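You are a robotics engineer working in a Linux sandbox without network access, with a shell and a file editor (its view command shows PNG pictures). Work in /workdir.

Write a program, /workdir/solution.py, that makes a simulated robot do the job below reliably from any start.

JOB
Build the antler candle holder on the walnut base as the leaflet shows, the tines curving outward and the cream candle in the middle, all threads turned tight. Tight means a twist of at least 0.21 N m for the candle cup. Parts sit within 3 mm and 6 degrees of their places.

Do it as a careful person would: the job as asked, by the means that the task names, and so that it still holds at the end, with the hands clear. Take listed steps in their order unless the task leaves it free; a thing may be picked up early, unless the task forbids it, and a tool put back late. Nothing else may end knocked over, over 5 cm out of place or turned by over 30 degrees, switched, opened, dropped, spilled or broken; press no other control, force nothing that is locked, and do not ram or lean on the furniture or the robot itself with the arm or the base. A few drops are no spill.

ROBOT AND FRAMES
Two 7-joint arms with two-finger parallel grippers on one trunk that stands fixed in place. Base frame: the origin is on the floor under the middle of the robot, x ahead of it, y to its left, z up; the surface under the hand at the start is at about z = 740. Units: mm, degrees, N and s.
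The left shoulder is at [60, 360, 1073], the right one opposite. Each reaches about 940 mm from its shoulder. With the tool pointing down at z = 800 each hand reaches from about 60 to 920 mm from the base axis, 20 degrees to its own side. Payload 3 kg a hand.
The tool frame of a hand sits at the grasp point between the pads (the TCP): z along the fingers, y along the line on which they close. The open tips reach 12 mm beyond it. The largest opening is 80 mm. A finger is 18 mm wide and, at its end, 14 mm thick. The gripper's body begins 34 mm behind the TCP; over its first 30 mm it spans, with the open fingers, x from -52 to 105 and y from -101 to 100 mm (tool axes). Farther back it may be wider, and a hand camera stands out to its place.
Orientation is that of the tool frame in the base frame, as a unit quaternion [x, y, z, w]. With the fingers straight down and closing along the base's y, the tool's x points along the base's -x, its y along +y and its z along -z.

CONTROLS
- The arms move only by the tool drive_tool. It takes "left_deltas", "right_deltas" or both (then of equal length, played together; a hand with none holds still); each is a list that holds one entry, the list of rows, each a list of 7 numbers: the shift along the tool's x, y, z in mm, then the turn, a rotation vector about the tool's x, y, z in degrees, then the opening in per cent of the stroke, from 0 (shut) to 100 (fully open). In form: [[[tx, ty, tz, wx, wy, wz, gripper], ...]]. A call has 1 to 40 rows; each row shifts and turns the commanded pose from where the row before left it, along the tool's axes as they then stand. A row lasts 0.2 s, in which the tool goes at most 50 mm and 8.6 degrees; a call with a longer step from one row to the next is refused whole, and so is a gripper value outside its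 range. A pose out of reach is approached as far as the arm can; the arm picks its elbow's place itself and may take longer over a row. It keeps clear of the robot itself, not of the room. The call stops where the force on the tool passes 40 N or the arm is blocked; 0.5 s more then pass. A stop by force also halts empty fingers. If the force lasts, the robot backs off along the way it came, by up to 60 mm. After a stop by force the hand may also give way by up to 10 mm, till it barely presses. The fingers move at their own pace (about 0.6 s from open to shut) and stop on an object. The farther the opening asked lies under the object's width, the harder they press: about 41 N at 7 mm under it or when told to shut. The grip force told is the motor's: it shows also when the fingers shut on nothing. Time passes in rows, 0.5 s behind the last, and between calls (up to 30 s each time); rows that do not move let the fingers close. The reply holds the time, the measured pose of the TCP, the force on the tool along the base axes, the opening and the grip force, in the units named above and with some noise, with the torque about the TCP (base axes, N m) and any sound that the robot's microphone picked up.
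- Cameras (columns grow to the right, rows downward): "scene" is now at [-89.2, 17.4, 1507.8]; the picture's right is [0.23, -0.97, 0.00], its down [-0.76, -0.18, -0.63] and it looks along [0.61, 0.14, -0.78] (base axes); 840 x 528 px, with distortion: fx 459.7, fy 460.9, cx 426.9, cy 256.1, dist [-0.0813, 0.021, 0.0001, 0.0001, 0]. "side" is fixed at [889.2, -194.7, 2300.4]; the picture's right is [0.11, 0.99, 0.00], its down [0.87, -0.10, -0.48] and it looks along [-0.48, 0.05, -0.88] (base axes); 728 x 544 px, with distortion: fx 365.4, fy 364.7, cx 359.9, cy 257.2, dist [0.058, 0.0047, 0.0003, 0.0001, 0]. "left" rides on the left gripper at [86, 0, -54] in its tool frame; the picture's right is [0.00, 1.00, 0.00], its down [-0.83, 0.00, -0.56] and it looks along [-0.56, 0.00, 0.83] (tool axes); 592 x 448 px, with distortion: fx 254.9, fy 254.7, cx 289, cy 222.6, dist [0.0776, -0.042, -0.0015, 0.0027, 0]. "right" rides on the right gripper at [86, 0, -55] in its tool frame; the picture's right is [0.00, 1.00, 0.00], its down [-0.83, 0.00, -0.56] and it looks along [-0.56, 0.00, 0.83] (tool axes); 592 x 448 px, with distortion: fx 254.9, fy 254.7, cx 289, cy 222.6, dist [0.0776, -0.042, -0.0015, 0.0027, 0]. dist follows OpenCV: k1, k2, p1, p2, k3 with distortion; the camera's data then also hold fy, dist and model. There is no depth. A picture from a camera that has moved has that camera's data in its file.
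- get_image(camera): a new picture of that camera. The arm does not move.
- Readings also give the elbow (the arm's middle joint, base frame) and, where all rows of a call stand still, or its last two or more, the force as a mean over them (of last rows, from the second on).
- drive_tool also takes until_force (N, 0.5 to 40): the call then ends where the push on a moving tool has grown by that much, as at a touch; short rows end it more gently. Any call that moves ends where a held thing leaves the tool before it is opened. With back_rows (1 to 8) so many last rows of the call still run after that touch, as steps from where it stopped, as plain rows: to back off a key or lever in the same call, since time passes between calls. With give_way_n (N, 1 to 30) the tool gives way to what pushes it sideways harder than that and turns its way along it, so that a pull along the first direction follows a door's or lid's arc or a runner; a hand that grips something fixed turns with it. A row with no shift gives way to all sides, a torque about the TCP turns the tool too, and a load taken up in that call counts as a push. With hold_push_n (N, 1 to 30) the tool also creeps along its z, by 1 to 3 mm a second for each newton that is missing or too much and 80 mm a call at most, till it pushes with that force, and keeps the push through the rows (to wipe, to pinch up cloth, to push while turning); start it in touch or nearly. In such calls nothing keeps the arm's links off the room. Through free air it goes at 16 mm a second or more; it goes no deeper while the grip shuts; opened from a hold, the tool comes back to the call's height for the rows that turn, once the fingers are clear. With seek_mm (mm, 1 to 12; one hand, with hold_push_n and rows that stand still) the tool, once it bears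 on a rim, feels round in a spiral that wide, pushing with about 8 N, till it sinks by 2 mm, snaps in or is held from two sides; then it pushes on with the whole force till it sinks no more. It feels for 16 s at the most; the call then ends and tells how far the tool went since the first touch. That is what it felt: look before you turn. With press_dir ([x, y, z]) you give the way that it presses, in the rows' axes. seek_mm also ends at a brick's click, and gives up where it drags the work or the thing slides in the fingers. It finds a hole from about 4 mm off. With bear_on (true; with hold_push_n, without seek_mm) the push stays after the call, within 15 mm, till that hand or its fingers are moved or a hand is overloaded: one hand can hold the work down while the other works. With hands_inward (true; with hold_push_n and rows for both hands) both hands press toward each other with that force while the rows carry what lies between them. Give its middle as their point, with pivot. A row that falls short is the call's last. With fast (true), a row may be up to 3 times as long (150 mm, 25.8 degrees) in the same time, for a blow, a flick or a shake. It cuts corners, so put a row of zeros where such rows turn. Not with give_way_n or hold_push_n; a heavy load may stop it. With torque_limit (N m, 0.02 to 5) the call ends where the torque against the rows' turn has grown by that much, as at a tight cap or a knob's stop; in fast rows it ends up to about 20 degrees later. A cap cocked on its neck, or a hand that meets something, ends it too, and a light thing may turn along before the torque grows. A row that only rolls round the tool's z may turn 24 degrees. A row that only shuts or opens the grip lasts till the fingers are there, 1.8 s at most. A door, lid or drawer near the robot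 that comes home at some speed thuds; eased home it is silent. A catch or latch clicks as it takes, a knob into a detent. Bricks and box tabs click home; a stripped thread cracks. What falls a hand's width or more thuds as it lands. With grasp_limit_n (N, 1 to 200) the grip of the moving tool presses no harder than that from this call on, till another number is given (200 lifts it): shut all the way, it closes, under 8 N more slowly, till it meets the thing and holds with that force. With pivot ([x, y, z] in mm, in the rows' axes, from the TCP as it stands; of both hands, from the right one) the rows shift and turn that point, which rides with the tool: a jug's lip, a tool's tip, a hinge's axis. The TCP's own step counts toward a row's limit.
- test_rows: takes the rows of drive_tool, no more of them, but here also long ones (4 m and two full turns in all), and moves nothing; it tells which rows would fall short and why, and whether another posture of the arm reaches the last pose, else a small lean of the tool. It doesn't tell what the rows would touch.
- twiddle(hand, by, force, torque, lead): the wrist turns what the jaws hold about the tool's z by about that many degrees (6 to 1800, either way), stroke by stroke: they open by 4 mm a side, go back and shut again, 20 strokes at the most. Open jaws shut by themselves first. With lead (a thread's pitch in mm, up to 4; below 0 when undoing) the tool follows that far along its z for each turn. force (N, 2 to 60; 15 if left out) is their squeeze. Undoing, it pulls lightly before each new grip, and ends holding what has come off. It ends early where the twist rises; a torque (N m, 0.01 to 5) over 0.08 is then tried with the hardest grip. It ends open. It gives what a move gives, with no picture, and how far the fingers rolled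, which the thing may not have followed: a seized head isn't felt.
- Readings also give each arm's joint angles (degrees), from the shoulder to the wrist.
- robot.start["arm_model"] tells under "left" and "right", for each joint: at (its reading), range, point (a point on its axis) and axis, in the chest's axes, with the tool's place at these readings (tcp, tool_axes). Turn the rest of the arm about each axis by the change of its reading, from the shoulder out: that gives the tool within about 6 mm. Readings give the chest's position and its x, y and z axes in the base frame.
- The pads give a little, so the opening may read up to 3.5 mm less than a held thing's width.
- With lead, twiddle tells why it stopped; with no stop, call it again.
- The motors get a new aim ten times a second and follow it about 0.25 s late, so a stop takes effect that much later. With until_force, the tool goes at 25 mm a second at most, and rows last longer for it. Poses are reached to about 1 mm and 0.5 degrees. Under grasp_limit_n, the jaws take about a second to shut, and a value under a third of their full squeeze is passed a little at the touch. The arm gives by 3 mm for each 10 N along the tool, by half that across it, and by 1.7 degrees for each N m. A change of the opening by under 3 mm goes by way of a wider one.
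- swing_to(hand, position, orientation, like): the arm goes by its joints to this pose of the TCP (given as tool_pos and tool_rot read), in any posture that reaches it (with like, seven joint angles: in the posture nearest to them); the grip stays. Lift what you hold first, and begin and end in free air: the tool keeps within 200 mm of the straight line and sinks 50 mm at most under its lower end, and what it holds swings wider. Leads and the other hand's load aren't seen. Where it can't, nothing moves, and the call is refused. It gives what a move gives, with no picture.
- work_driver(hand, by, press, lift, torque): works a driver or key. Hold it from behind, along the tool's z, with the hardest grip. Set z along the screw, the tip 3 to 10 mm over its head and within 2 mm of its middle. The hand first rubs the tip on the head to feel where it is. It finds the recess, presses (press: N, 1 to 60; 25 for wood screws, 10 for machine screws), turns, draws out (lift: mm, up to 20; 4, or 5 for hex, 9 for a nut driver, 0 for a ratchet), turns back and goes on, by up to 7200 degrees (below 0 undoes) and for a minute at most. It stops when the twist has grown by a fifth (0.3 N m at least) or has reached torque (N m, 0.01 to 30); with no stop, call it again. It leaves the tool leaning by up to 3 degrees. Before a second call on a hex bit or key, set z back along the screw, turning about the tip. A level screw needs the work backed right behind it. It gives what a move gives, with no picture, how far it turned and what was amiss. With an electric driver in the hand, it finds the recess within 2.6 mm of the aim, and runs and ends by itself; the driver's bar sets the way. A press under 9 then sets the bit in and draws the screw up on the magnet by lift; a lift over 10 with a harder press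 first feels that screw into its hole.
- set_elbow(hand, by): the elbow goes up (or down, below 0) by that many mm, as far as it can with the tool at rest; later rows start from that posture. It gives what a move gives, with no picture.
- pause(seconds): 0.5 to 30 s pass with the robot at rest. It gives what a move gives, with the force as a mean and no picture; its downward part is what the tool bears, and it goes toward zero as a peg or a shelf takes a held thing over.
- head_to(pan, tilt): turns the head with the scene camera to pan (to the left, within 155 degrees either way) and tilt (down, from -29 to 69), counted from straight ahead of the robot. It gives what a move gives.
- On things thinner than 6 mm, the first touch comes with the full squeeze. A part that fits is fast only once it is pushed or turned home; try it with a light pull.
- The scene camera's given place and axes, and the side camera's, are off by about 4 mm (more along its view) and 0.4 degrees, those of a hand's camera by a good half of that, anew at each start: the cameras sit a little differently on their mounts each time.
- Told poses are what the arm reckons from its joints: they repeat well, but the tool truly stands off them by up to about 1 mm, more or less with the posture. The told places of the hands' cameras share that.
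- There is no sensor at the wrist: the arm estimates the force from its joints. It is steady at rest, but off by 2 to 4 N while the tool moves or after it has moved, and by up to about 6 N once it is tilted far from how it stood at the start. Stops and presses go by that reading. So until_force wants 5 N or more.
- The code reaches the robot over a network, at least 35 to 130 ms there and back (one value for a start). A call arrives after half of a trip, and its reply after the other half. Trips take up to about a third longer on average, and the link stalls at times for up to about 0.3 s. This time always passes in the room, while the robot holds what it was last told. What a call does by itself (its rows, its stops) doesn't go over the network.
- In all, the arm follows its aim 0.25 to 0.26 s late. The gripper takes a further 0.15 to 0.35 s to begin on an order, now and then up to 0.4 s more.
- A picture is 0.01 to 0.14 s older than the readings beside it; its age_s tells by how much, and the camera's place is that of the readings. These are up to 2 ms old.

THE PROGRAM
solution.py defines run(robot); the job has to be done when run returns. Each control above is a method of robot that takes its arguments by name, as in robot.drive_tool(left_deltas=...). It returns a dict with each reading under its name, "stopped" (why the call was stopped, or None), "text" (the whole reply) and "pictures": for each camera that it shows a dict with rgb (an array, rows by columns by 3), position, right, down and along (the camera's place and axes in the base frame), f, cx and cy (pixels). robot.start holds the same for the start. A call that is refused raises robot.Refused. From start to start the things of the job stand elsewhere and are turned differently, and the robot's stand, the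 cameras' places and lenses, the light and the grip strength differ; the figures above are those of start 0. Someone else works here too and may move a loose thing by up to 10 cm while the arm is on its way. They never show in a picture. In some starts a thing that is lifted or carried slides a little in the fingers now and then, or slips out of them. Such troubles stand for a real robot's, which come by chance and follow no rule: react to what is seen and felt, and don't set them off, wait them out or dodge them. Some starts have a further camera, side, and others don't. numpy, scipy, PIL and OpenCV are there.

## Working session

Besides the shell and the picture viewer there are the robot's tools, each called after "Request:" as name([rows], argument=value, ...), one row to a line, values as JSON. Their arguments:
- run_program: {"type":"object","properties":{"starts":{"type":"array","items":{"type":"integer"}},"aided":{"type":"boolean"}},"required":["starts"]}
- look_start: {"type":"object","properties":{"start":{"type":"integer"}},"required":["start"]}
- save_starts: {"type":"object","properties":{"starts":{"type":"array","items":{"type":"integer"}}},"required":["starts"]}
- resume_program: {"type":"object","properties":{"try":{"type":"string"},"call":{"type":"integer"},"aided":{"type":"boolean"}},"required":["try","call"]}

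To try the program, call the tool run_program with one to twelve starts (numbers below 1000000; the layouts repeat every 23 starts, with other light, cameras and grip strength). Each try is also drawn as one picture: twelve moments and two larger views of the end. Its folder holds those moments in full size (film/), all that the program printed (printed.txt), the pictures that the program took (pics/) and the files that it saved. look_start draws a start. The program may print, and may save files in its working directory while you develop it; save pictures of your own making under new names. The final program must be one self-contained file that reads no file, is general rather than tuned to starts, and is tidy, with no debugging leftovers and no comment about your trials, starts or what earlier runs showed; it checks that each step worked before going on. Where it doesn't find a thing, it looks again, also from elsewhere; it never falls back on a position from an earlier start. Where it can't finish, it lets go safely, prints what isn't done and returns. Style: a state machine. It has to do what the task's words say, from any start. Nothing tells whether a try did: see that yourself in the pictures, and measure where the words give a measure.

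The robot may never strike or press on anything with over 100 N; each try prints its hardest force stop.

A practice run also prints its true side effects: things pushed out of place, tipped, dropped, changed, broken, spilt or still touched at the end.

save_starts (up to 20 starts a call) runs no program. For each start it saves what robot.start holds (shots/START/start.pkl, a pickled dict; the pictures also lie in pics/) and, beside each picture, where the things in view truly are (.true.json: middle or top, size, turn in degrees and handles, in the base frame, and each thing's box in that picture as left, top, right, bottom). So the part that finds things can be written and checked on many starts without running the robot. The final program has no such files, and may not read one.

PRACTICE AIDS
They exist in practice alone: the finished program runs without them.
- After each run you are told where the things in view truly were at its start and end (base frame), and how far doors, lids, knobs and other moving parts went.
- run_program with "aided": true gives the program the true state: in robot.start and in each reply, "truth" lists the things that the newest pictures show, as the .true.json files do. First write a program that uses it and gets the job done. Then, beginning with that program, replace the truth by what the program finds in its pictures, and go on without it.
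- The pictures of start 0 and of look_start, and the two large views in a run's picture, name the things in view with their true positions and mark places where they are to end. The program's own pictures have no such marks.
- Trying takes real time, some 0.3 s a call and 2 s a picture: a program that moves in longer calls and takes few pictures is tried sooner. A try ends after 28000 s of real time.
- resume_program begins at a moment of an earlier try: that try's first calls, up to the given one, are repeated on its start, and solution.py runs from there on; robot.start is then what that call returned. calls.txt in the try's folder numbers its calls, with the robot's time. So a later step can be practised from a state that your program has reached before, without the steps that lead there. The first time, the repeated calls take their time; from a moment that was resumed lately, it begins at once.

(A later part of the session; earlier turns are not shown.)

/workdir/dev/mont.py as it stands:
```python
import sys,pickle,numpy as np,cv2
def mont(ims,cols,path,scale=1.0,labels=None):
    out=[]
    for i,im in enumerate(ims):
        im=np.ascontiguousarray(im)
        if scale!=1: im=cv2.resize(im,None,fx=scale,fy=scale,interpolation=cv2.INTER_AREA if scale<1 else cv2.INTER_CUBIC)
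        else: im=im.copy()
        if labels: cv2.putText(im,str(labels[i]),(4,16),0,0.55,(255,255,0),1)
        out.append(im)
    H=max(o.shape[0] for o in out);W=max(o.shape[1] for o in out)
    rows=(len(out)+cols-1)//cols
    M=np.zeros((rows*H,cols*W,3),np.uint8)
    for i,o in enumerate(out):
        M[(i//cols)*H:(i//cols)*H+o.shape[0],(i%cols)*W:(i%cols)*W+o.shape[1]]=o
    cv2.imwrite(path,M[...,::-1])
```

```bash
cd /workdir && cat dev/src/d_arm.py
```

```text
# ----------------------------------------------------------------------------- the arms

OPEN = 80.0
UPPER_ARM, FOREARM, FOREARM_KINK = 326.6, 392.8, 12.1
WRIST_BACK, WRIST_ASIDE = 207.0, 88.0
# Boxes round the hand in the tool frame. A finger's are counted from its pad.
BODY_BOXES = np.array([[(-21, -88, -70), (21, 88, -34)], [(-16, -100, -70), (16, 100, -41)],
                       [(-32, -102, -105), (32, 102, -70)], [(-52, -18, -82), (-21, 18, -46)],
                       [(70, -14, -83), (95, 14, -46)], [(95, -14, -83), (109, 14, -60)],
                       [(21, -8, -95), (70, 8, -62)], [(0, -75, -150), (75, 75, -105)],
                       [(-50, -50, -290), (50, 50, -105)]], float)
FINGER_BOXES = np.array([[(-9, 0, -7), (9, 14, 8.5)], [(-4, 0, 8.5), (4, 14, 12)],
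                         [(-9, 8, -15), (9, 21, -7)], [(-10, 12, -34), (10, 26.5, -15)]], float)


class Setback(Exception):
    """A step did not go as planned."""


def hand_boxes(opening, padding=0.0):
    finger = FINGER_BOXES + opening / 2 * Y
    return np.vstack([finger, np.sort(finger * (1, -1, 1), 1), BODY_BOXES + [[-padding], [padding]]])


def gap_to(boxes, pose, points, most=20.0):
    """The distance from boxes that ride on a pose to the nearest of the points, up to most."""
    own = apply(inv(pose), points)
    own = own[own[:, 2] < boxes[:, 1, 2].max() + most]
    own = own[((own > boxes[:, 0].min(0) - most) & (own < boxes[:, 1].max(0) + most)).all(1)]
    for low, high in boxes:
        near = own[own[:, 2] < high[2] + most]
        most = norm(near - near.clip(low, high), axis=1).min(initial=most)
    return most


def hand_cloud(opening):
    return np.vstack([skin(box(*corners.T), 8.0) for corners in hand_boxes(opening)])


def table_tone(views):
    """The colour of the table: the greenest one that is common in these views."""
    places = grid(np.arange(300, 800, 8.0), np.arange(-300, 500, 8.0), TABLE)
    tones = np.vstack([view.read(view.tone, pixels)[view.read(view.open, pixels) > 0, :2]
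                       for view in views for pixels in [view.project(places)]])
    tone = np.median(tones[tones[:, 0] <= np.percentile(tones[:, 0], 30)], 0)
    for _ in range(5):
        tone = np.median(tones[norm(tones - tone, axis=1) < 0.08], 0)
    return tone


def drive(rows, **options):
    """Plays rows, given for each arm, together; returns why the robot stopped early, if it did."""
    length = max(map(len, rows.values()))
    rows = {arm: own + [arm.row()] * (length - len(own)) for arm, own in rows.items()}
    for first in range(0, length, 40):
        deltas = {arm.name + "_deltas": [own[first:first + 40]] for arm, own in rows.items()}
        reading = next(iter(rows)).robot.drive_tool(**deltas, **options)
        for arm in rows:
            arm.reading = reading
        if reading["stopped"]:
            return reading["stopped"]
    return None


def go_together(paths):
    """Takes each arm through its list of poses in free air."""
    stopped = drive({arm: arm.rows_through(path) for arm, path in paths.items()})
    arrived = [arm.note_arrival(path[-1]) for arm, path in paths.items()]
    for arm in paths:
        arm.check_hold()
    if stopped or not all(arrived):
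        raise Setback(stopped or "an arm fell short of its goal")


class Arm:
    """One arm with its gripper and its camera."""

    def __init__(self, robot, name):
        self.robot, self.name, self.reading = robot, name, robot.start
        model = robot.start["arm_model"][name]
        self.shoulder = np.add(robot.start["chest position"], model["point"][1])
        self.roll_sign = np.sign(np.dot(model["axis"][6], model["tool_axes"][2]))
        self.roll_range = np.sort(self.roll_sign * np.array(model["range"][6]))
        self.aim = self.pose
        self.opening = OPEN
        self.held = None
        self.held_width = 0.0
        self.camera_offsets = []
        self.mount, self.table_tone = CAMERA_MOUNT, np.zeros(2)

    @property
    def pose(self):
        pose = shift(self.reading[self.name + "_tool_pos"])
        pose[:3, :3] = Rotation.from_quat(self.reading[self.name + "_tool_rot"]).as_matrix()
        return pose

    @property
    def width(self):
        return self.reading[self.name + "_gripper_width"]

    @property
    def roll(self):
        return self.roll_sign * self.reading[self.name + "_joint angles"][6]

    @property
    def load(self):
        """The held part in the base frame; held has it in the tool frame."""
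        return self.held.moved(self.pose)

    def posture(self, pose):
        """Wrist and elbow, and the wrist's bend and roll, with the tool at a pose and the elbow up."""
        axis = pose[:3, 2]
        ahead = unit(origin(pose) - self.shoulder)
        for _ in range(6):
            aside = unit(ahead - (ahead @ axis) * axis)
            wrist = origin(pose) - WRIST_BACK * axis - WRIST_ASIDE * aside
            stretch, out = norm(wrist - self.shoulder), unit(wrist - self.shoulder)
            along = min(UPPER_ARM, (stretch ** 2 + UPPER_ARM ** 2 - FOREARM ** 2) / (2 * stretch))
            elbow = (self.shoulder + along * out
                     + np.sqrt(max(UPPER_ARM ** 2 - along ** 2, 0)) * unit(Z - out[2] * out))
            ahead = unit(wrist - elbow)
            ahead = unit(ahead - np.tan(np.radians(FOREARM_KINK)) * unit(Z - ahead[2] * ahead))
        roll, middle = -heading(-aside @ pose[:3, :3]), self.roll_range.mean()
        bend = np.degrees(np.arccos(np.clip(ahead @ axis, -1, 1)))
        return wrist, elbow, bend, middle + wrap(roll - middle)

    def strain(self, pose):
        """How awkward a pose is for the arm: nought if easy, infinite if out of reach."""
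        wrist, _, bend, roll = self.posture(pose)
        stretch = norm(wrist - self.shoulder)
        spare_roll = min(roll - self.roll_range[0], self.roll_range[1] - roll)
        if not (240 < stretch < 710 and 22 < bend < 150 and spare_roll > 15):
            return np.inf
        return 0.2 * max(0, stretch - 660) + 0.3 * max(0, 40 - bend) + 0.2 * max(0, 35 - spare_roll)

    def between(self, start, goal, step=45.0, step_angle=8.3):
        """Poses that ease from one to the other, rolling the way round that the wrist allows."""
        way = origin(goal) - origin(start)
        swing = tip_over(start[:3, 2], goal[:3, 2])
        change = self.posture(goal)[3] - self.posture(start)[3]
        roll = change + wrap(turn_of(inv(swing @ start) @ goal)[2] - change)
        rows = max(norm(way) / step, np.hypot(roll, norm(turn_of(swing))) / step_angle)
        count = int(np.ceil(rows)) + (3 if rows > 0.1 else 1)
        from_end = np.minimum(np.arange(count), np.arange(count)[::-1]) + 0.5
        pace = np.sin(np.minimum(from_end / 3, 1) * np.pi / 2) ** 2
        return [shift(s * way) @ about(origin(start), turn(s * turn_of(swing))) @ start @ turn(s * roll * Z)
                for s in np.cumsum(pace) / pace.sum()]

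    def row(self, step=np.eye(4)):
        return [float(v) for v in (*origin(step), *turn_of(step), 100 * self.opening / OPEN)]

    def rows_through(self, path):
        poses = [self.aim]
        for goal in path:
            poses += self.between(poses[-1], goal)
        return [self.row(inv(a) @ b) for a, b in zip(poses, poses[1:])]

    def note_arrival(self, goal):
        """Keeps track of the commanded pose; tells whether the tool got to the goal."""
        miss = inv(goal) @ self.pose
        off = max(norm(origin(miss)), 1.5 * norm(turn_of(miss)))
        share = 1.0 if off > 1.8 else 0.3
        self.aim = goal @ shift(share * origin(miss)) @ turn(share * turn_of(miss))
        return off < 6

    def check_hold(self):
        if self.held and self.width < 0.5 * self.held_width:
            name, self.held = self.held.kind.name, None
            raise Setback(f"the {name} slipped out of the fingers")

    def go(self, *path):
        go_together({self: path})

    def settle(self, goal):
        """Goes to a pose and then takes out what is left of the error."""
        self.go(goal)
        miss = origin(goal) - origin(self.pose)
        if norm(miss[:2]) > 0.45:
            self.go(shift(0.6 * miss) @ self.aim)

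    def feel(self, way, force=7.0, pace=4.0):
        """Moves slowly along a vector till it meets something; returns how far it fell short."""
        count = int(np.ceil(norm(way) / pace))
        step = shift(way @ self.aim[:3, :3] / count)
        touched = drive({self: [self.row(step)] * count}, until_force=force)
        gone = (origin(self.pose) - origin(self.aim)) @ unit(way)
        self.aim = shift(gone * unit(way) if touched else way) @ self.aim
        self.check_hold()
        return norm(way) - gone

    def jaws(self, opening, **options):
        self.opening = opening
        drive({self: [self.row()]}, **options)

    def grip(self, thing, least, most):
        """Shuts the jaws on a thing, which is held if the opening comes to lie in a range."""
        self.jaws(0.0, grasp_limit_n=200)
        if not least < self.width < most:
            raise Setback(f"the jaws shut to {self.width:.0f} mm, not on the {thing.kind.name}")
        self.held, self.held_width = Thing(thing.kind, inv(self.pose) @ thing.pose), self.width

    def let_go(self, opening):
        self.held = None
        self.jaws(opening)

    def snapshot(self):
        """A picture of the hand's camera, with the pose of the tool that it was taken at."""
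        view = View(self.robot.get_image(camera=self.name)["pictures"][self.name])
        tool = view.pose @ inv(CAMERA_MOUNT)
        self.camera_offsets.append(origin(tool) - origin(self.pose))
        view.tool = shift(-np.median(self.camera_offsets, 0)) @ tool
        view.opening = self.width
        return view

    def calibrate(self, snapshots):
        """Learns where the camera sits and how it sees the table from snapshots with open jaws."""
        self.mount = shift(mount_error(snapshots, OPEN)) @ CAMERA_MOUNT
        self.table_tone = table_tone(snapshots)

    def develop(self, view):
        """Applies the calibration to a snapshot and masks the fingers."""
        view.pose = view.tool @ self.mount
        view.tone[..., :2] -= self.table_tone
        pieces = hand_pieces(view.opening)
        if self.held:
            pieces = [np.maximum(piece, (2, -np.inf, -np.inf)) for piece in pieces]
        view.open = view.open_past([apply(view.tool, piece) for piece in pieces])
        return view

    def look(self):
        return self.develop(self.snapshot())


class Obstacles:
    """What one arm has to keep clear of: points, the table and the walls at its left and back."""

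    def __init__(self, arm, points, back, side):
        self.arm, self.points, self.walls = arm, points, np.array([back, side])
        self.tall = points[points[:, 2] > TABLE + 120]

    def gap(self, pose, opening, carrying=False):
        """The room left round the hand and forearm at a pose, up to 20 mm."""
        boxes = hand_boxes(opening)
        corners = apply(pose, np.vstack([box(*b.T) for b in boxes]))
        if corners[:, 2].min() < TABLE + 0.9 or corners[-8 * len(BODY_BOXES):, 2].min() < TABLE + 3:
            return 0.0
        wrist, elbow, _, _ = self.arm.posture(pose)
        forearm = np.linspace(wrist, elbow, 6)[:4]
        gap = min((self.walls - corners[:, :2]).min(), (self.walls - forearm[:, :2]).min() - 70, 20.0)
        if gap <= 0 or norm(self.tall - forearm[:, None], axis=2).min(initial=99) < 75:
            return 0.0
        boxes = hand_boxes(opening, padding=2.0)
        if carrying and self.arm.held:
            cloud = self.arm.held.cloud
            boxes = np.vstack([boxes, [[cloud.min(0), cloud.max(0)]]])
        return gap_to(boxes, pose, self.points, gap)

    def cost(self, stations):
        """The cost of passing through stations, each a pose and an opening; infinite if it can't."""
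        strain = max(self.arm.strain(pose) for pose, _ in stations)
        gap = 20.0
        for pose, opening in stations:
            gap = min(gap, self.gap(pose, opening)) if strain < np.inf and gap >= 1.5 else 0.0
        return strain + 0.12 * max(0.0, 12 - gap) ** 2 if gap >= 1.5 else np.inf

    def route(self, goal):
        """The lowest free path from where the arm is to a goal: out, across and in."""
        arm, start = self.arm, self.arm.aim
        room = min(12.0, *(self.gap(pose, arm.opening, True) - 1 for pose in (start, goal)))
        backs = [0 * X, -70 * Y, -80 * X, -120 * Y, -110 * X - 70 * Y, -170 * X, -200 * X - 90 * Y]
        level = max(start[2, 3], goal[2, 3])

        def free(a, b, least):
            return all(arm.strain(pose) < np.inf and self.gap(pose, arm.opening, True) >= least
                       for pose in arm.between(a, b, 25.0, 12.0)[1:-1])

        def doors(pose, height):
            tries = (shift(back + (height - pose[2, 3]) * Z) @ pose for back in backs)
            return [door for door in tries if free(pose, door, room)][:4]

        if free(start, goal, max(room, 4.0)):
            return [goal]
        for height in level + np.array([0, 30, 60, 100, 140, 190, 250]):
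            for out, into in itertools.product(doors(start, height), doors(goal, height)):
                if free(out, into, 12.0):
                    return [door for door, end in ((out, start), (into, goal))
                            if not np.allclose(door, end)] + [goal]
        raise Setback(f"the {arm.name} arm has no free way")


def cheapest(options, extra):
    """Of (cost, option) pairs, the one that costs least with extra(option) added, and that cost."""
    best, least = None, np.inf
    for cost, option in sorted(options, key=lambda pair: pair[0]):
        if cost >= least:
            break
        total = cost + extra(option)
        if total < least:
            best, least = option, total
    return best, least
```

```bash
cd /workdir && cat dev/src/e_world.py; cat dev/core.py; cat dev/chk.py
```

```text
# ----------------------------------------------------------------------------- the table

KIT = {BASE: 1, RACK: 1, RED: 2, CREAM: 1, PAN: 3, CUP: 3, SLEEVE: 3, CROWN: 1, TINE: 4}
CELL = 2.5
WALL_GAP = 12.0
LEAFLET_SLOPE, LEAFLET_HEIGHT = 1.7, 270.0
CANDLE_DEPTH = 21.0
UPRIGHT = np.eye(4)
FLAT_LEEWAY, TINE_LEEWAY = (4, 4, 0.4, 0, 0, 5), (4, 4, 3, 6, 6, 10)


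def usual_rests(kind):
    """The ways a part is mostly found: (poses, leeway, the kind it is on or None for the table)."""
    rack_top = TABLE + RACK.height
    if kind is TINE:
        yield ([t for side in (1, -1) for t in laid(TINE, tine_lying(side), range(0, 360, 15))],
               TINE_LEEWAY, None)
        yield laid(TINE, UPRIGHT, range(0, 360, 15), rack_top - PEG_LENGTH, 0), (3, 3, 3, 2, 2, 10), RACK
        return
    if kind in (RED, CREAM):
        yield laid(kind, UPRIGHT, [0], rack_top - CANDLE_DEPTH, CANDLE_DEPTH), FLAT_LEEWAY, RACK
    yield laid(kind, UPRIGHT, range(0, 180, 4) if kind in (BASE, RACK) else [0]), FLAT_LEEWAY, None


def odd_rests(kind):
    """The ways a part is found when it has fallen or leans on something."""
    if kind is TINE:
        tilts = [turn(pitch * X) @ tine_lying(side) for pitch in (-40, -20, 0, 20, 40) for side in (1, -1)]
        rests = [rest for tilt in tilts for rest in laid(TINE, tilt, range(0, 360, 20))]
        for height in (8, 20, 32):
            yield ([rest.moved(shift((TABLE + height - rest.heart[2]) * Z)) for rest in rests],
                   (6, 6, 8, 25, 25, 15), None)


def height_cloud(places, heights):
    """Points on the top and the flanks of a height map."""
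    lowest_beside = ndimage.minimum_filter(heights, 3)
    layers = [places[heights > 0] + np.outer(heights[heights > 0], Z)]
    for level in np.arange(6, heights.max(), 8.0):
        layers.append(places[(heights > level + 6) & (lowest_beside < level - 5)] + level * Z)
    return np.vstack(layers)


class World:
    """What is known of the table and of everything on it."""

    def __init__(self):
        self.standing = []
        self.built = []
        self.clutter = np.zeros((0, 3))
        self.places = self.green = self.usable = self.leaflets = None
        self.back = self.edge = 0.0

    def of_kind(self, kind):
        return [thing for thing in self.standing if thing.kind is kind]

    @property
    def base(self):
        if not self.of_kind(BASE):
            raise Setback("the base is not to be seen")
        return self.of_kind(BASE)[0]

    @property
    def things(self):
        """Everything in the base frame; built holds the mounted parts in the walnut base's."""
        return self.standing + [part.moved(base.pose) for base in self.of_kind(BASE) for part in self.built]

    def besides(self, thing):
        return [other for other in self.things if other is not thing]

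    def missing(self, kind, held=()):
        return KIT[kind] - sum(thing.kind is kind for thing in (*self.standing, *self.built, *held))

    def chart(self, views):
        """Finds the table's limits and the leaflets that lean at its back."""
        places = grid(np.arange(220, 1180, CELL), np.arange(-620, 900, CELL), TABLE)
        green = np.any([view.shows_table(places) for view in views], 0)
        x, y = places[..., 0], places[..., 1]
        self.edge = y[0, green[x[:, 0] < 800].mean(0) > 0.25].max()
        near, self.back = x[green.sum(1) > 30, 0][[0, -1]]
        on_table = (x > near) & (x < self.back - 10) & (y < self.edge + 8)
        wide = cv2.morphologyEx((~green & (y < self.edge)).astype(np.uint8), cv2.MORPH_OPEN,
                                np.ones((61, 61), np.uint8)) > 0
        wide = np.logical_and.accumulate((wide | (x > self.back - 80))[::-1])[::-1]
        wide &= wide[x[:, 0] < self.back - 120].any(0)
        wide = ndimage.binary_dilation(wide, iterations=2)
        self.leaflets = wide * np.minimum(8 + LEAFLET_SLOPE * CELL * np.cumsum(wide, 0), LEAFLET_HEIGHT)
        self.leaflets[x > self.back] = 0
        self.places, self.green, self.usable = places, green, on_table & ~wide

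    def footprint(self, things, margin):
        """The cells of the table under these things and within a margin of them."""
        under = np.zeros(self.green.shape, np.uint8)
        for piece in (piece for thing in things for piece in thing.pieces):
            cells = np.round((piece - self.places[0, 0])[:, 1::-1] / CELL).astype(np.int32)
            cv2.fillConvexPoly(under, cv2.convexHull(cells), 1)
        return cv2.distanceTransform(1 - under, cv2.DIST_L2, 3) * CELL <= margin

    def forget_moved(self, views, held=()):
        """Drops the things that the views show to be gone from their places, and returns them."""
        gone = []
        for thing in self.standing:
            others = self.besides(thing) + list(held)
            near = [view for view in best_views(thing.heart, views, others)
                    if norm(origin(view.pose) - thing.heart) < 2 * (view.pose[2, 3] - TABLE)]
            if near:
                score, shown = likeness(thing, near, [view.open_to(thing.heart, others) for view in near],
                                        box((-3, 0, 3), (-3, 0, 3), (0,)))
                if shown.min() > 0.5 and score.max() < 0.2:
                    gone.append(thing)
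        self.standing = [thing for thing in self.standing if thing not in gone]
        return gone

    def find_missing(self, views, ways=usual_rests, kinds=KIT, held=(), sure=0.62):
        """Searches the views for the parts of the kit whose place is not known."""
        for kind in kinds:
            for rests, leeway, support in ways(kind):
                if self.missing(kind, held) <= 0:
                    break
                allowed = self.footprint(self.of_kind(support), 0) if support else self.usable
                allowed = allowed & ~self.footprint([t for t in self.things if t.kind is not support], 0)
                for confidence, thing in search(rests, views, self.places, allowed,
                                                self.things + list(held), leeway):
                    if (confidence > sure and self.missing(kind, held) > 0
                            and all(thing.overlap(other) < 0.45 for other in self.things)):
                        self.standing.append(thing)

    def map_clutter(self, views):
        """Takes whatever else hides the table for an obstacle, as tall as the views allow."""
        strange = self.usable & ~self.green & ~self.footprint(self.things, 8)
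        strange = ndimage.binary_opening(ndimage.binary_fill_holes(strange), iterations=2)
        pieces = [piece for thing in self.things for piece in thing.pieces]
        known = [view.open - view.open_past(pieces) for view in views]
        heights = self.leaflets.copy()
        labels, count = ndimage.label(strange)
        breadth = 2 * CELL * ndimage.distance_transform_edt(strange)
        for blob in (labels == label for label in range(1, count + 1)):
            column, height = self.places[blob], 0.0
            while len(column) and height < 3 * breadth[blob].max() and breadth[blob].max() < 90:
                height += 10
                for view, mask in zip(views, known):
                    raised = column + height * Z
                    column = column[~view.shows_table(raised) & (view.read(mask, view.project(raised)) == 0)]
            heights[ndimage.binary_dilation(blob, iterations=2)] = height + 10 if height else LEAFLET_HEIGHT
        self.clutter = height_cloud(self.places[::3, ::3], heights[::3, ::3])

    def cloud(self, without=None):
        return np.vstack([self.clutter] + [thing.cloud for thing in self.besides(without)])

    def free_spots(self, room):
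        """Places on the open table that have this much room all round, and the room they have."""
        spots = self.places[::8, ::8]
        spots = spots[ndimage.binary_erosion(self.usable[::8, ::8], iterations=4)]
        distance = cKDTree(self.cloud()[:, :2]).query(spots[:, :2])[0]
        return list(zip(spots[distance > room], distance[distance > room]))
# loads the program's sources for offline work
import sys,glob,pickle,json,time;sys.path.insert(0,'/workdir/dev')
for _f in sorted(glob.glob('/workdir/dev/src/*.py')): exec(compile(open(_f).read(),_f,'exec'))
from geo import loadpic,start,truth,gain
from mont import mont
np.set_printoptions(suppress=True,precision=2,linewidth=170)
def table_tone0(views):
    t=np.vstack([v.read(v.tone,px)[v.read(v.open,px)>0] for v in views for px in [v.project(grid(np.arange(300,820,8.),np.arange(-300,500,8.),TABLE))]])[:,:2]
    m=np.median(t[t[:,0]<np.percentile(t[:,0],30)],0)
    for i in range(5): m=np.median(t[norm(t-m,axis=1)<.08],0)
    return m
def prep(pics,s,h,widths=None,calpics=None):
    d=start(s);v0=View(d['pictures'][h]);bias=origin(v0.pose@inv(CAMERA_MOUNT))-d[h+'_tool_pos']
    V=[View(p) for p in pics];C=[View(p) for p in calpics] if calpics else V[:8]
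    e=mount_error(C,80);m=table_tone0(C)
    for i,v in enumerate(V):
        v.tool=shift(-bias)@v.pose@inv(CAMERA_MOUNT);v.pose=v.tool@shift(e)@CAMERA_MOUNT
        v.open=v.open_past([apply(v.tool,p) for p in hand_pieces(widths[i] if widths else 80)]);v.tone[...,:2]-=m
    return V
def survey_views(s,run='006'):
    S=pickle.load(open(f'/workdir/runs/{run}_start{s}/survey.pkl','rb'))
    return [v for h in('left','right') for v in prep([p for a,p,r in S if a==h],s,h)]
def zoom(v,things,c=None,half=45,N=320,edges=True,others=(),g=1.7):
    c=things[0].heart if c is None else np.array(c,float);px=v.project(c);r=half*v.lens[0,0]/apply(inv(v.pose),c)[2];k=N/2/r
    M=np.array([[-k,0,N/2+k*px[0]],[0,-k,N/2+k*px[1]]]);im=gain(cv2.warpAffine(v.rgb*(.6+.4*v.open[...,None]),M,(N,N),flags=cv2.INTER_CUBIC),g)
    for t in things:
        P,n,o,cl,_=find_edges(t,v,v.open_to(t.heart,[x for x in others if x is not t]),2.)
        for p,nn,oo,c_ in zip(v.project(P),n,o,cl):
            q=M@np.r_[p,1];e=M@np.r_[p+nn*oo,1]
            if edges: cv2.line(im,tuple(q.round().astype(int)),tuple(e.round().astype(int)),(255,0,255),1)
            cv2.circle(im,tuple(q.round().astype(int)),1,(0,255,255) if c_>.6 else (60,60,255),-1)
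    return im
from core import *
import core
NM={'sleeve':'sleeve','red candle':'candle','cream candle':'candle','cup':'cup','pan':'pan','crown':'crown','base':'base','tine':'tine','rack':'rack'}
_search=core.search
def srch(*a):
    F=_search(*a)
    for c,t in F:t.conf=c
    if a[0][0].kind is TINE and len(a[0])>60: print('   odd',[(round(float(c),2),t.dbg,*t.heart.round().astype(int).tolist()) for c,t in F[:2]])
    return F
core.search=srch
def plan_view(w,V,k=.5):
    G=w.places;W=np.array([v.read(v.open,v.project(G))/(1+norm((G-origin(v.pose))[...,:2],axis=-1)) for v in V]);C=np.array([v.read(v.rgb,v.project(G)) for v in V]);im=gain(np.take_along_axis(C,W.argmax(0)[None,...,None],0)[0],1.4)
    P=w.clutter[np.argsort(w.clutter[:,2])];c=((P-G[0,0])[:,:2]/CELL).round().astype(int);col=cv2.applyColorMap(((P[:,2:]-740)*.9).astype(np.uint8),cv2.COLORMAP_JET)[:,0,::-1]
    for d in((0,0),(0,1),(1,0),(1,1)): im[c[:,0]-d[0],c[:,1]-d[1]]=col
    f=w.footprint(w.things,0);im[f&~ndimage.binary_erosion(f)]=(0,255,255);return im[::-1,::-1]
def report(w,s):
    T=truth(s%23);o=[]
    for t in w.standing:
        ctr=apply(t.pose,(t.kind.corners.min(0)+t.kind.corners.max(0))/2);d=min([norm(ctr-x['centre']) for x in T if x['name'].endswith(NM[t.kind.name])]+[999])
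        o.append('%s%.0f%s'%(t.kind.name[:3],100*getattr(t,'conf',0),'e%.0f'%d if d<30 else '?'))
    print(s,'edge',w.edge,w.back,*o,'MISSING',[k.name for k in KIT if w.missing(k)])
if __name__=='__main__':
  ims=[];zs=[]
  for s in map(int,sys.argv[1:]):
    V=survey_views(s);w=World();t0=time.time();w.chart(V);w.find_missing(V);t1=time.time();n=len(w.standing);w.find_missing(V,odd_rests,sure=.45);t2=time.time();w.map_clutter(V);print('%.0f %.0f %.0f s'%(t1-t0,t2-t1,time.time()-t2),len(w.cloud()),end=' ');report(w,s);ims.append(plan_view(w,V))
    for x in truth(s):
        if x['name'].endswith('tine') and min(norm(t.heart-x['centre']) for t in w.standing[:n])>20:
            zs+=[zoom(v,w.standing[n:],x['centre'],70,240) for v in best_views(np.array(x['centre']),V,[])]
  pickle.dump((ims,zs),open('/tmp/ims%s.pkl'%sys.argv[1],'wb'))
```

View /workdir/start0/pics/000_scene.png

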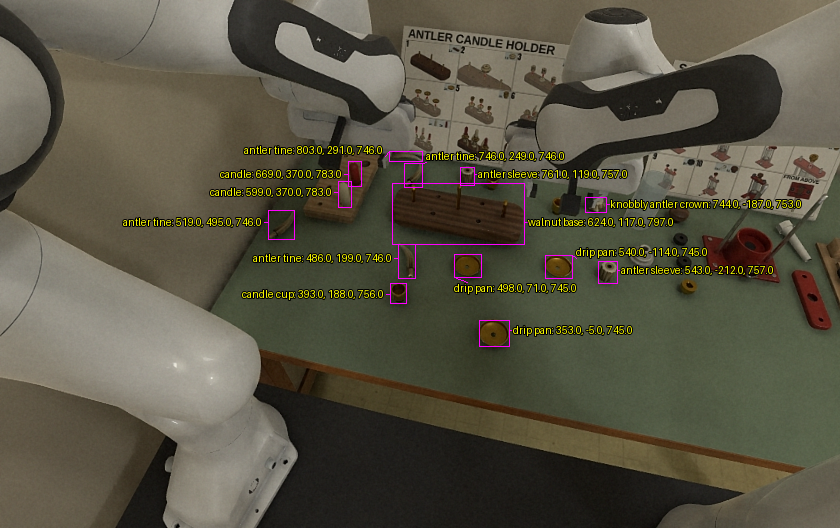

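```bash
cd /workdir && cat dev/xlib.py dev/e5.py dev/e6.py dev/e4.py dev/geo.py dev/mont.py; ls v runs runs/009*; nproc
```

```text
import numpy as np, cv2, pickle, time
from scipy.spatial.transform import Rotation as Rot
np.set_printoptions(suppress=True,precision=2,linewidth=170)
DOWN=np.diag([-1.,1,-1])
def rot(axis,deg):
    a=np.asarray(axis,float);return Rot.from_rotvec(a/np.linalg.norm(a)*np.radians(deg)).as_matrix()
def Rz(d): return rot([0,0,1],d)
def Ry(d): return rot([0,1,0],d)
def Rx(d): return rot([1,0,0],d)
CP=np.array([86,0,-54.5]);CA=np.array([-.5627,0,.8267])
def log(*a):
    with open('log.txt','a') as f: print(*a,file=f)
class X:
    def __init__(s,robot):
        s.r=robot;s.last=robot.start;s.g={h:min(100,robot.start[h+'_gripper_width']/.8) if robot.start[h+'_gripper_force']<1 else 0 for h in('left','right')}
        s.cmd={h:s.pose(h) for h in s.g};s.pics=[];s.n=0
    def pose(s,h): return np.array(s.last[h+'_tool_pos']),Rot.from_quat(s.last[h+'_tool_rot']).as_matrix()
    def call(s,name,show=None,**k):
        r=getattr(s.r,name)(**k);s.n+=1
        if 'left_tool_pos' in r: s.last=r
        if show:
            h=show
            extra=[l for l in r['text'].split('\n') if not l.startswith(('left_','right_','left joints','right joints','chest','head','t:','stops so'))]
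            if r['stopped'] or 'out of reach' in r['text'] or name not in('drive_tool','pause') or 'hold_push_n' in k: s.cmd[h]=s.pose(h)
            log(s.n,h[0],name[:5],{a:b for a,b in k.items() if 'deltas' not in a} or '','t',r.get('t'),'p',r.get(h+'_tool_pos'),'F',r.get(h+'_contact_force'),'T',r.get(h+'_torque'),'w',r.get(h+'_gripper_width'),r.get(h+'_gripper_force'),'q',np.round(r[h+'_joint angles']).astype(int),extra or '')
        return r
    def rows(s,h,p1,R1,step=40,ang=8,g=None):
        p0,R0=s.cmd[h];p1=np.array(p1,float)
        if R1 is None:R1=R0
        w=Rot.from_matrix(R0.T@R1).as_rotvec()
        n=int(max(1,np.ceil(np.linalg.norm(p1-p0)/step),np.ceil(np.degrees(np.linalg.norm(w))/ang)))
        if g is not None:s.g[h]=g
        out=[];R=R0
        for i in range(n):
            out.append([*map(float,R.T@(p1-p0)/n),*map(float,np.degrees(w)/n),float(s.g[h])]);R=R@Rot.from_rotvec(w/n).as_matrix()
        s.cmd[h]=(p1,R1)
        return out
    def move(s,h,p,R=None,step=40,ang=8,g=None,**k):
        rows=s.rows(h,p,R,step,ang,g)
        while rows:
            r=s.call('drive_tool',show=h,**{h+'_deltas':[rows[:40]]},**k);rows=rows[40:]
            if r['stopped']:break
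        return r
    def by(s,h,d,**k): return s.move(h,s.cmd[h][0]+d,**k)
    def still(s,h,n=1,g=None,**k):
        if g is not None:s.g[h]=g
        return s.call('drive_tool',show=h,**{h+'_deltas':[[[0,0,0,0,0,0,float(s.g[h])]]*n]},**k)
    def pic(s,c,tag=''):
        r=s.call('get_image',camera=c);p=r['pictures'][c];s.truth=r.get('truth')
        s.pics.append((c,p,{a:b for a,b in s.last.items() if a!='pictures'},tag,s.truth));return p
    def save(s): pickle.dump(s.pics,open('pics.pkl','wb'))
    def look(x,h,c,dist,tilt,yaw=0,tag=''):
        R=Rz(yaw)@Ry(-tilt)@DOWN
        x.move(h,np.array(c)-R@(CP+CA*dist),R);x.call('pause',seconds=.5);return x.pic(h,tag)
def calib(x):
    for h,o,park in(('left','right',[400,-350,1050]),('right','left',[400,380,1050])):
        x.move(o,park,DOWN)
        x.move(h,[380,100 if h=='left' else -150,900],Ry(25)@DOWN);x.call('pause',seconds=.5);x.pic(h,'fingers')
        x.still(h,1,g=40);x.pic(h,'fingers');x.still(h,1,g=100)
        x.move(h,[600,80,980],DOWN)
        for dist,tilt,yaw in((230,-15,0),(300,-10,0),(240,5,0),(230,-10,50),(230,-10,100),(240,-5,-50),(240,-5,-100)):
            x.look(h,[624,117 if h=='left' else 80,780],dist,tilt,yaw,'holes')
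        x.move(h,[500,80,1050],DOWN)
def shape(x):
    x.move('right',[450,-250,1050],DOWN);x.move('left',[500,200,950],DOWN)
    x.look('right',[500,200,1010],300,56,90,'hand')
    x.move('left',[500,200,950],Rz(90)@DOWN);x.pic('right','hand')
    x.move('left',[500,200,950],Rz(-90)@DOWN,g=0) ;x.pic('right','hand')
def near(x):
    x.move('left',[500,150,1100],DOWN,g=40)
    R=Rz(90)@Ry(-75)@DOWN;P=np.array([500,100,950.])
    x.move('right',P-[0,250,0],R,g=20);x.move('right',P,R)
    a=-R[:,0]
    for yaw in(0,90):
        L=Rx(-15)@Rz(yaw)@DOWN
        x.move('left',P+a*120,L);x.move('left',P+a*33,L,step=10,until_force=8);x.pic('left','near');x.pic('right','near');x.pic('scene','near');x.move('left',P+a*120,L)
def probe(x):
    h='left';x.move('right',[400,-350,1050],DOWN)
    for yaw,th,g,y0 in((0,0,100,420),(0,0,0,420),(0,20,0,440),(0,40,0,470),(45,20,0,440),(45,45,0,470),(90,60,0,510),(90,45,0,510),(90,30,0,500),(90,15,0,490),(90,0,0,470),(0,0,0,0),(-90,0,0,420),(-90,30,0,440),(-90,55,0,470)):
        R=Rx(th)@Rz(yaw)@DOWN
        x.move(h,[560,370,900],R,g=g)
        if not y0: continue
        x.move(h,[560,y0,900],R);x.move(h,[560,570,900],R,step=4,until_force=5)
        log('PROBE',yaw,th,g,x.pose(h)[0],R.T@[0,1,0],x.last['left_contact_force'],x.last['left_elbow']);x.move(h,[560,400,900],R)
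def cup(x):
    x.move('left',[400,380,1000],DOWN)
    def put(h,src,zg,w,stud,top,yaw=0,z0=740,**k):
        R=Rz(yaw)@DOWN
        x.move(h,[*src,920],R,g=min(100,(w+24)/.8));x.move(h,[*src,zg],R,step=25)
        x.still(h,1,g=0);x.pic(h,'held')
        x.move(h,[*src,950],R);s=np.array(stud)
        x.move(h,[*s,950],R);x.move(h,[*s,top+zg-z0+6],R,step=15)
        x.move(h,[*s,top+zg-z0-k.get('depth',50)],R,step=3,until_force=6);x.pic(h,'put')
    def rel(h,w):
        x.still(h,1,g=min(100,(w+16)/.8));p,R=x.pose(h);x.move(h,[p[0],p[1],950],R)
    h='right'
    put(h,[543,-212],764,30,[624,17],827);rel(h,30)
    put(h,[540,-114],753.5,56,[624,17],827);rel(h,56)
    put(h,CUP,764,30,[624,17],827)
    for i in range(3):
        r=x.call('twiddle',show=h,hand=h,by=1800,lead=1.25,torque=.3,force=15);x.pic(h,'tw');log([t for t in x.truth if 'base' in t['name']] if isinstance(x.truth,list) else x.truth)
        if 'twist' in r['text']: break
    p,R=x.pose(h);x.still(h,1,g=0)
    x.move(h,p,R@Rz(30),ang=2,torque_limit=.5);x.call('pause',show=h,seconds=.5);x.pic(h,'tw')
    rel(h,30);x.move(h,[450,-250,1000],DOWN)
    h='left';put(h,[669,370],806,22,[624,17],848,z0=745,depth=30)
    x.still(h,5,hold_push_n=15);x.by(h,[0,0,4],step=.5,until_force=5);x.by(h,[0,0,-6],step=1,until_force=8);rel(h,22);x.pic(h);x.pic('scene')
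def run(robot):
    x=X(robot);k=robot.start['pictures']['scene']['f']
    try:
        if abs(k-459.7)<.05: calib(x);shape(x)
        elif abs(k-400.0)<.05: probe(x)
        elif abs(k-422.3)<.05: near(x);x.move('left',[400,380,1100],DOWN);x.move('right',[450,-250,1050],DOWN);calib(x)
        else: cup(x)
    finally: x.save()
CUP=[705.2, -107.3]
def run(robot):
    x=X(robot);h='right'
    def roll(deg,step,lead=0,**k):
        n=int(np.ceil(abs(deg)/step));r=x.call('drive_tool',show=h,right_deltas=[[[0,0,lead*deg/n/360,0,0,deg/n,float(x.g[h])]]*n],**k);x.cmd[h]=x.pose(h);return r
    def base():
        x.pic(h,'tw');log([(t['centre'],t['yaw']) for t in x.truth if t['centre'][2]>790])
    def tq(n=3):
        T=[x.call('pause',seconds=1)['right_torque'][2] for i in range(n)];log('   TQ',T,round(np.mean(T),2))
    try:
        x.still(h,1,g=50);x.by(h,[0,0,-2]);roll(-170,24)
        for i in range(7):
            x.still(h,1,g=0,grasp_limit_n=8)
            r=roll(288,24,1.25);base()
            x.still(h,1,g=50);roll(-288 if i<6 else -200,24,1.25)
        tq(6)
        log([x.call('pause',seconds=4)['right_torque'][2] for i in range(4)])
        for f in (8,14,20,200,200):
            x.still(h,1,g=0,grasp_limit_n=f);tq()
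            roll(24,3,hold_push_n=min(f*.5,12),torque_limit=.4 if f>8 else 1);tq()
            roll(12,2);tq()
            base();x.still(h,1,g=50);tq()
            x.by(h,[0,0,4]);x.cmd[h]=x.pose(h);x.move(h,[624,17,844]);
    finally: x.save()
def proj(p,P):
    P=np.asarray(P,float); d=P-np.array(p['position'])
    z=d@np.array(p['along']);x=d@np.array(p['right'])/z;y=d@np.array(p['down'])/z
    k1,k2,p1,p2,k3=p['dist'];r=x*x+y*y;s=1+k1*r+k2*r*r+k3*r**3
    u=x*s+2*p1*x*y+p2*(r+2*x*x);v=y*s+p1*(r+2*y*y)+2*p2*x*y
    o=np.stack([p['f']*u+p['cx'],p['fy']*v+p['cy']],-1)
    o[(z<1)|(r>2.6)]=-1000
    return o
def wall(start):
    X,Y=np.meshgrid(np.arange(300,900,4.),np.arange(-300,1000,2.),indexing='ij');G=0
    for c in('scene','left'):
        p=start['pictures'][c];L=np.log(cv2.GaussianBlur(p['rgb'].astype(np.float32),(0,0),1.2)+3)
        uv=proj(p,np.stack([X,Y,X*0+740],-1)).astype(np.float32)
        a=cv2.remap(L[...,0]-L[...,1],uv[...,0],uv[...,1],cv2.INTER_LINEAR,borderValue=9)
        G=G|(a<np.percentile(a[a<2],15)+.06)
    return Y[0][np.nonzero(G.mean(0)>.3)[0].max()]
CP=np.array([86,0,-54.5])
def run(robot):
    x=X(robot);w=wall(robot.start);print('wall',w,time.time()%10000)
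    R=Ry(15)@DOWN
    cmd={h:x.pose(h) for h in('left','right')}
    yw=w-170
    seq=[((430,130),(430,-280)),((700,130),(700,-280)),((700,min(yw,380)),(660,-70)),((430,min(yw,380)),(430,-70))]
    if yw>450: seq+=[((430,yw),None),((680,yw),None)]
    log=[]
    for L,Rr in seq:
        goal={h:np.array([*c,1110])-R@CP for h,c in(('left',L),('right',Rr)) if c}
        n=int(max(np.linalg.norm(goal[h]-cmd[h][0]) for h in goal)/30)+2;k={}
        s=np.diff(.5-.5*np.cos(np.linspace(0,np.pi,n+1)))
        for h in goal:
            p0,R0=cmd[h];wv=Rot.from_matrix(R0.T@R).as_rotvec();rows=[]
            for f in s:
                rows.append([*map(float,R0.T@(goal[h]-p0)*f),*map(float,np.degrees(wv)*f),100]);R0=R0@Rot.from_rotvec(wv*f).as_matrix()
            k[h+'_deltas']=[rows];cmd[h]=(goal[h],R)
        t0=time.time();r=robot.drive_tool(**k);t1=time.time();r2=robot.pause(seconds=1);t2=time.time()
        for h in goal:
            p=robot.get_image(camera=h)['pictures'][h];Rm=Rot.from_quat(r2[h+'_tool_rot']).as_matrix()
            log.append((h,p,{a:b for a,b in r2.items() if a!='pictures'}))
            print(h[0],(r[h+'_tool_pos']-goal[h]).round(1),(r2[h+'_tool_pos']-goal[h]).round(1),(Rm.T@(p['position']-r2[h+'_tool_pos'])).round(1),Rot.from_matrix(R.T@Rm).as_rotvec(degrees=True).round(1),r2[h+'_elbow'])
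        print('t',r['t'],r2['t'],'real %.1f %.1f %.1f'%(t1-t0,t2-t1,time.time()-t2),r['stopped'])
    pickle.dump(log,open('survey.pkl','wb'));print(time.time()%10000)
import numpy as np,cv2,json,glob,pickle
def KD(p): return np.array([[p['f'],0,p['cx']],[0,p.get('fy',p['f']),p['cy']],[0,0,1.]]),np.array(p.get('dist',np.zeros(5)),float)
def proj(p,P):
    P=np.asarray(P,float); d=P-np.array(p['position'])
    z=d@np.array(p['along']);x=d@np.array(p['right'])/z;y=d@np.array(p['down'])/z
    k1,k2,p1,p2,k3=p['dist'];r=x*x+y*y;s=1+k1*r+k2*r*r+k3*r**3
    u=x*s+2*p1*x*y+p2*(r+2*x*x);v=y*s+p1*(r+2*y*y)+2*p2*x*y
    o=np.stack([p['f']*u+p['cx'],p['fy']*v+p['cy']],-1)
    o[(z<1)|(r>2.6)]=-1000
    return o
def ortho(p,x0,x1,y0,y1,z,res=1):
    xs=np.arange(x1,x0,-res);ys=np.arange(y1,y0,-res)
    X,Y=np.meshgrid(xs,ys,indexing='ij')
    uv=proj(p,np.stack([X,Y,X*0+z],-1)).astype(np.float32)
    return cv2.remap(p['rgb'],uv[...,0],uv[...,1],cv2.INTER_CUBIC)
def truth(s):
    T={}
    for f in glob.glob(f'/workdir/shots/{s}/pics/*.true.json'):
        for t in json.load(open(f))['things']: T[(t['name'],tuple(t['centre']))]=t
    return [T[k] for k in sorted(T)]
def start(s): return pickle.load(open(f'/workdir/shots/{s}/start.pkl','rb'))
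def loadpic(f):
    p=json.load(open(f.replace('.png','.json')))
    p={k:(np.array(v) if isinstance(v,list) else v) for k,v in p.items()}
    p['rgb']=cv2.imread(f)[...,::-1].copy();return p
def ray(p,uv):
    K,D=KD(p);uv=np.asarray(uv,float)
    n=cv2.undistortPointsIter(uv.reshape(-1,1,2),K,D,None,None,(3,50,1e-8)).reshape(uv.shape)
    d=n[...,:1]*p['right']+n[...,1:]*p['down']+p['along'];return d/np.linalg.norm(d,axis=-1,keepdims=True)
def onz(p,uv,z):
    d=ray(p,uv);return p['position']+d*((z-p['position'][2])/d[...,2:])
def tri(ps,uvs):
    A=np.zeros((3,3));b=np.zeros(3)
    for p,uv in zip(ps,uvs):
        d=ray(p,uv);M=np.eye(3)-np.outer(d,d);A+=M;b+=M@p['position']
    return np.linalg.solve(A,b)
def virt(p,c,half,n,up=(0,0,1)):
    """virtual camera looking at c; half = half size in mm at c; returns picture dict"""
    c=np.array(c,float);a=c-p['position'];d=np.linalg.norm(a);a/=d
    r=np.cross(a,up);r/=np.linalg.norm(r);dn=np.cross(a,r)
    t=(np.arange(n)-(n-1)/2)*2*half/n
    P=c+t[None,:,None]*r+t[:,None,None]*dn
    uv=proj(p,P).astype(np.float32)
    return dict(rgb=cv2.remap(p['rgb'],uv[...,0],uv[...,1],cv2.INTER_CUBIC),position=p['position'],right=r,down=dn,along=a,f=d*n/2/half,fy=d*n/2/half,cx=(n-1)/2,cy=(n-1)/2,dist=np.zeros(5))
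def gain(im,g=1.5): return np.clip(im*float(g),0,255).astype(np.uint8)
import sys,pickle,numpy as np,cv2
def mont(ims,cols,path,scale=1.0,labels=None):
    out=[]
    for i,im in enumerate(ims):
        im=np.ascontiguousarray(im)
        if scale!=1: im=cv2.resize(im,None,fx=scale,fy=scale,interpolation=cv2.INTER_AREA if scale<1 else cv2.INTER_CUBIC)
        else: im=im.copy()
        if labels: cv2.putText(im,str(labels[i]),(4,16),0,0.55,(255,255,0),1)
        out.append(im)
    H=max(o.shape[0] for o in out);W=max(o.shape[1] for o in out)
    rows=(len(out)+cols-1)//cols
    M=np.zeros((rows*H,cols*W,3),np.uint8)
    for i,o in enumerate(out):
        M[(i//cols)*H:(i//cols)*H+o.shape[0],(i%cols)*W:(i%cols)*W+o.shape[1]]=o
    cv2.imwrite(path,M[...,::-1])
runs:
003_start0
004_start0
005_start0
006_start0
006_start20
006_start21
006_start4
006_start7
006_start8
007_start0
007_start23
007_start3
007_start46
008_start46
009_start46

runs/009_start46:
calls.txt
film
film.png
log.txt
pics
pics.pkl
printed.txt
solution.py

v:
a.png
b.png
list.txt
sc0.png
sc12.png
sc18.png
sc6.png
si0.png
si12.png
2
```

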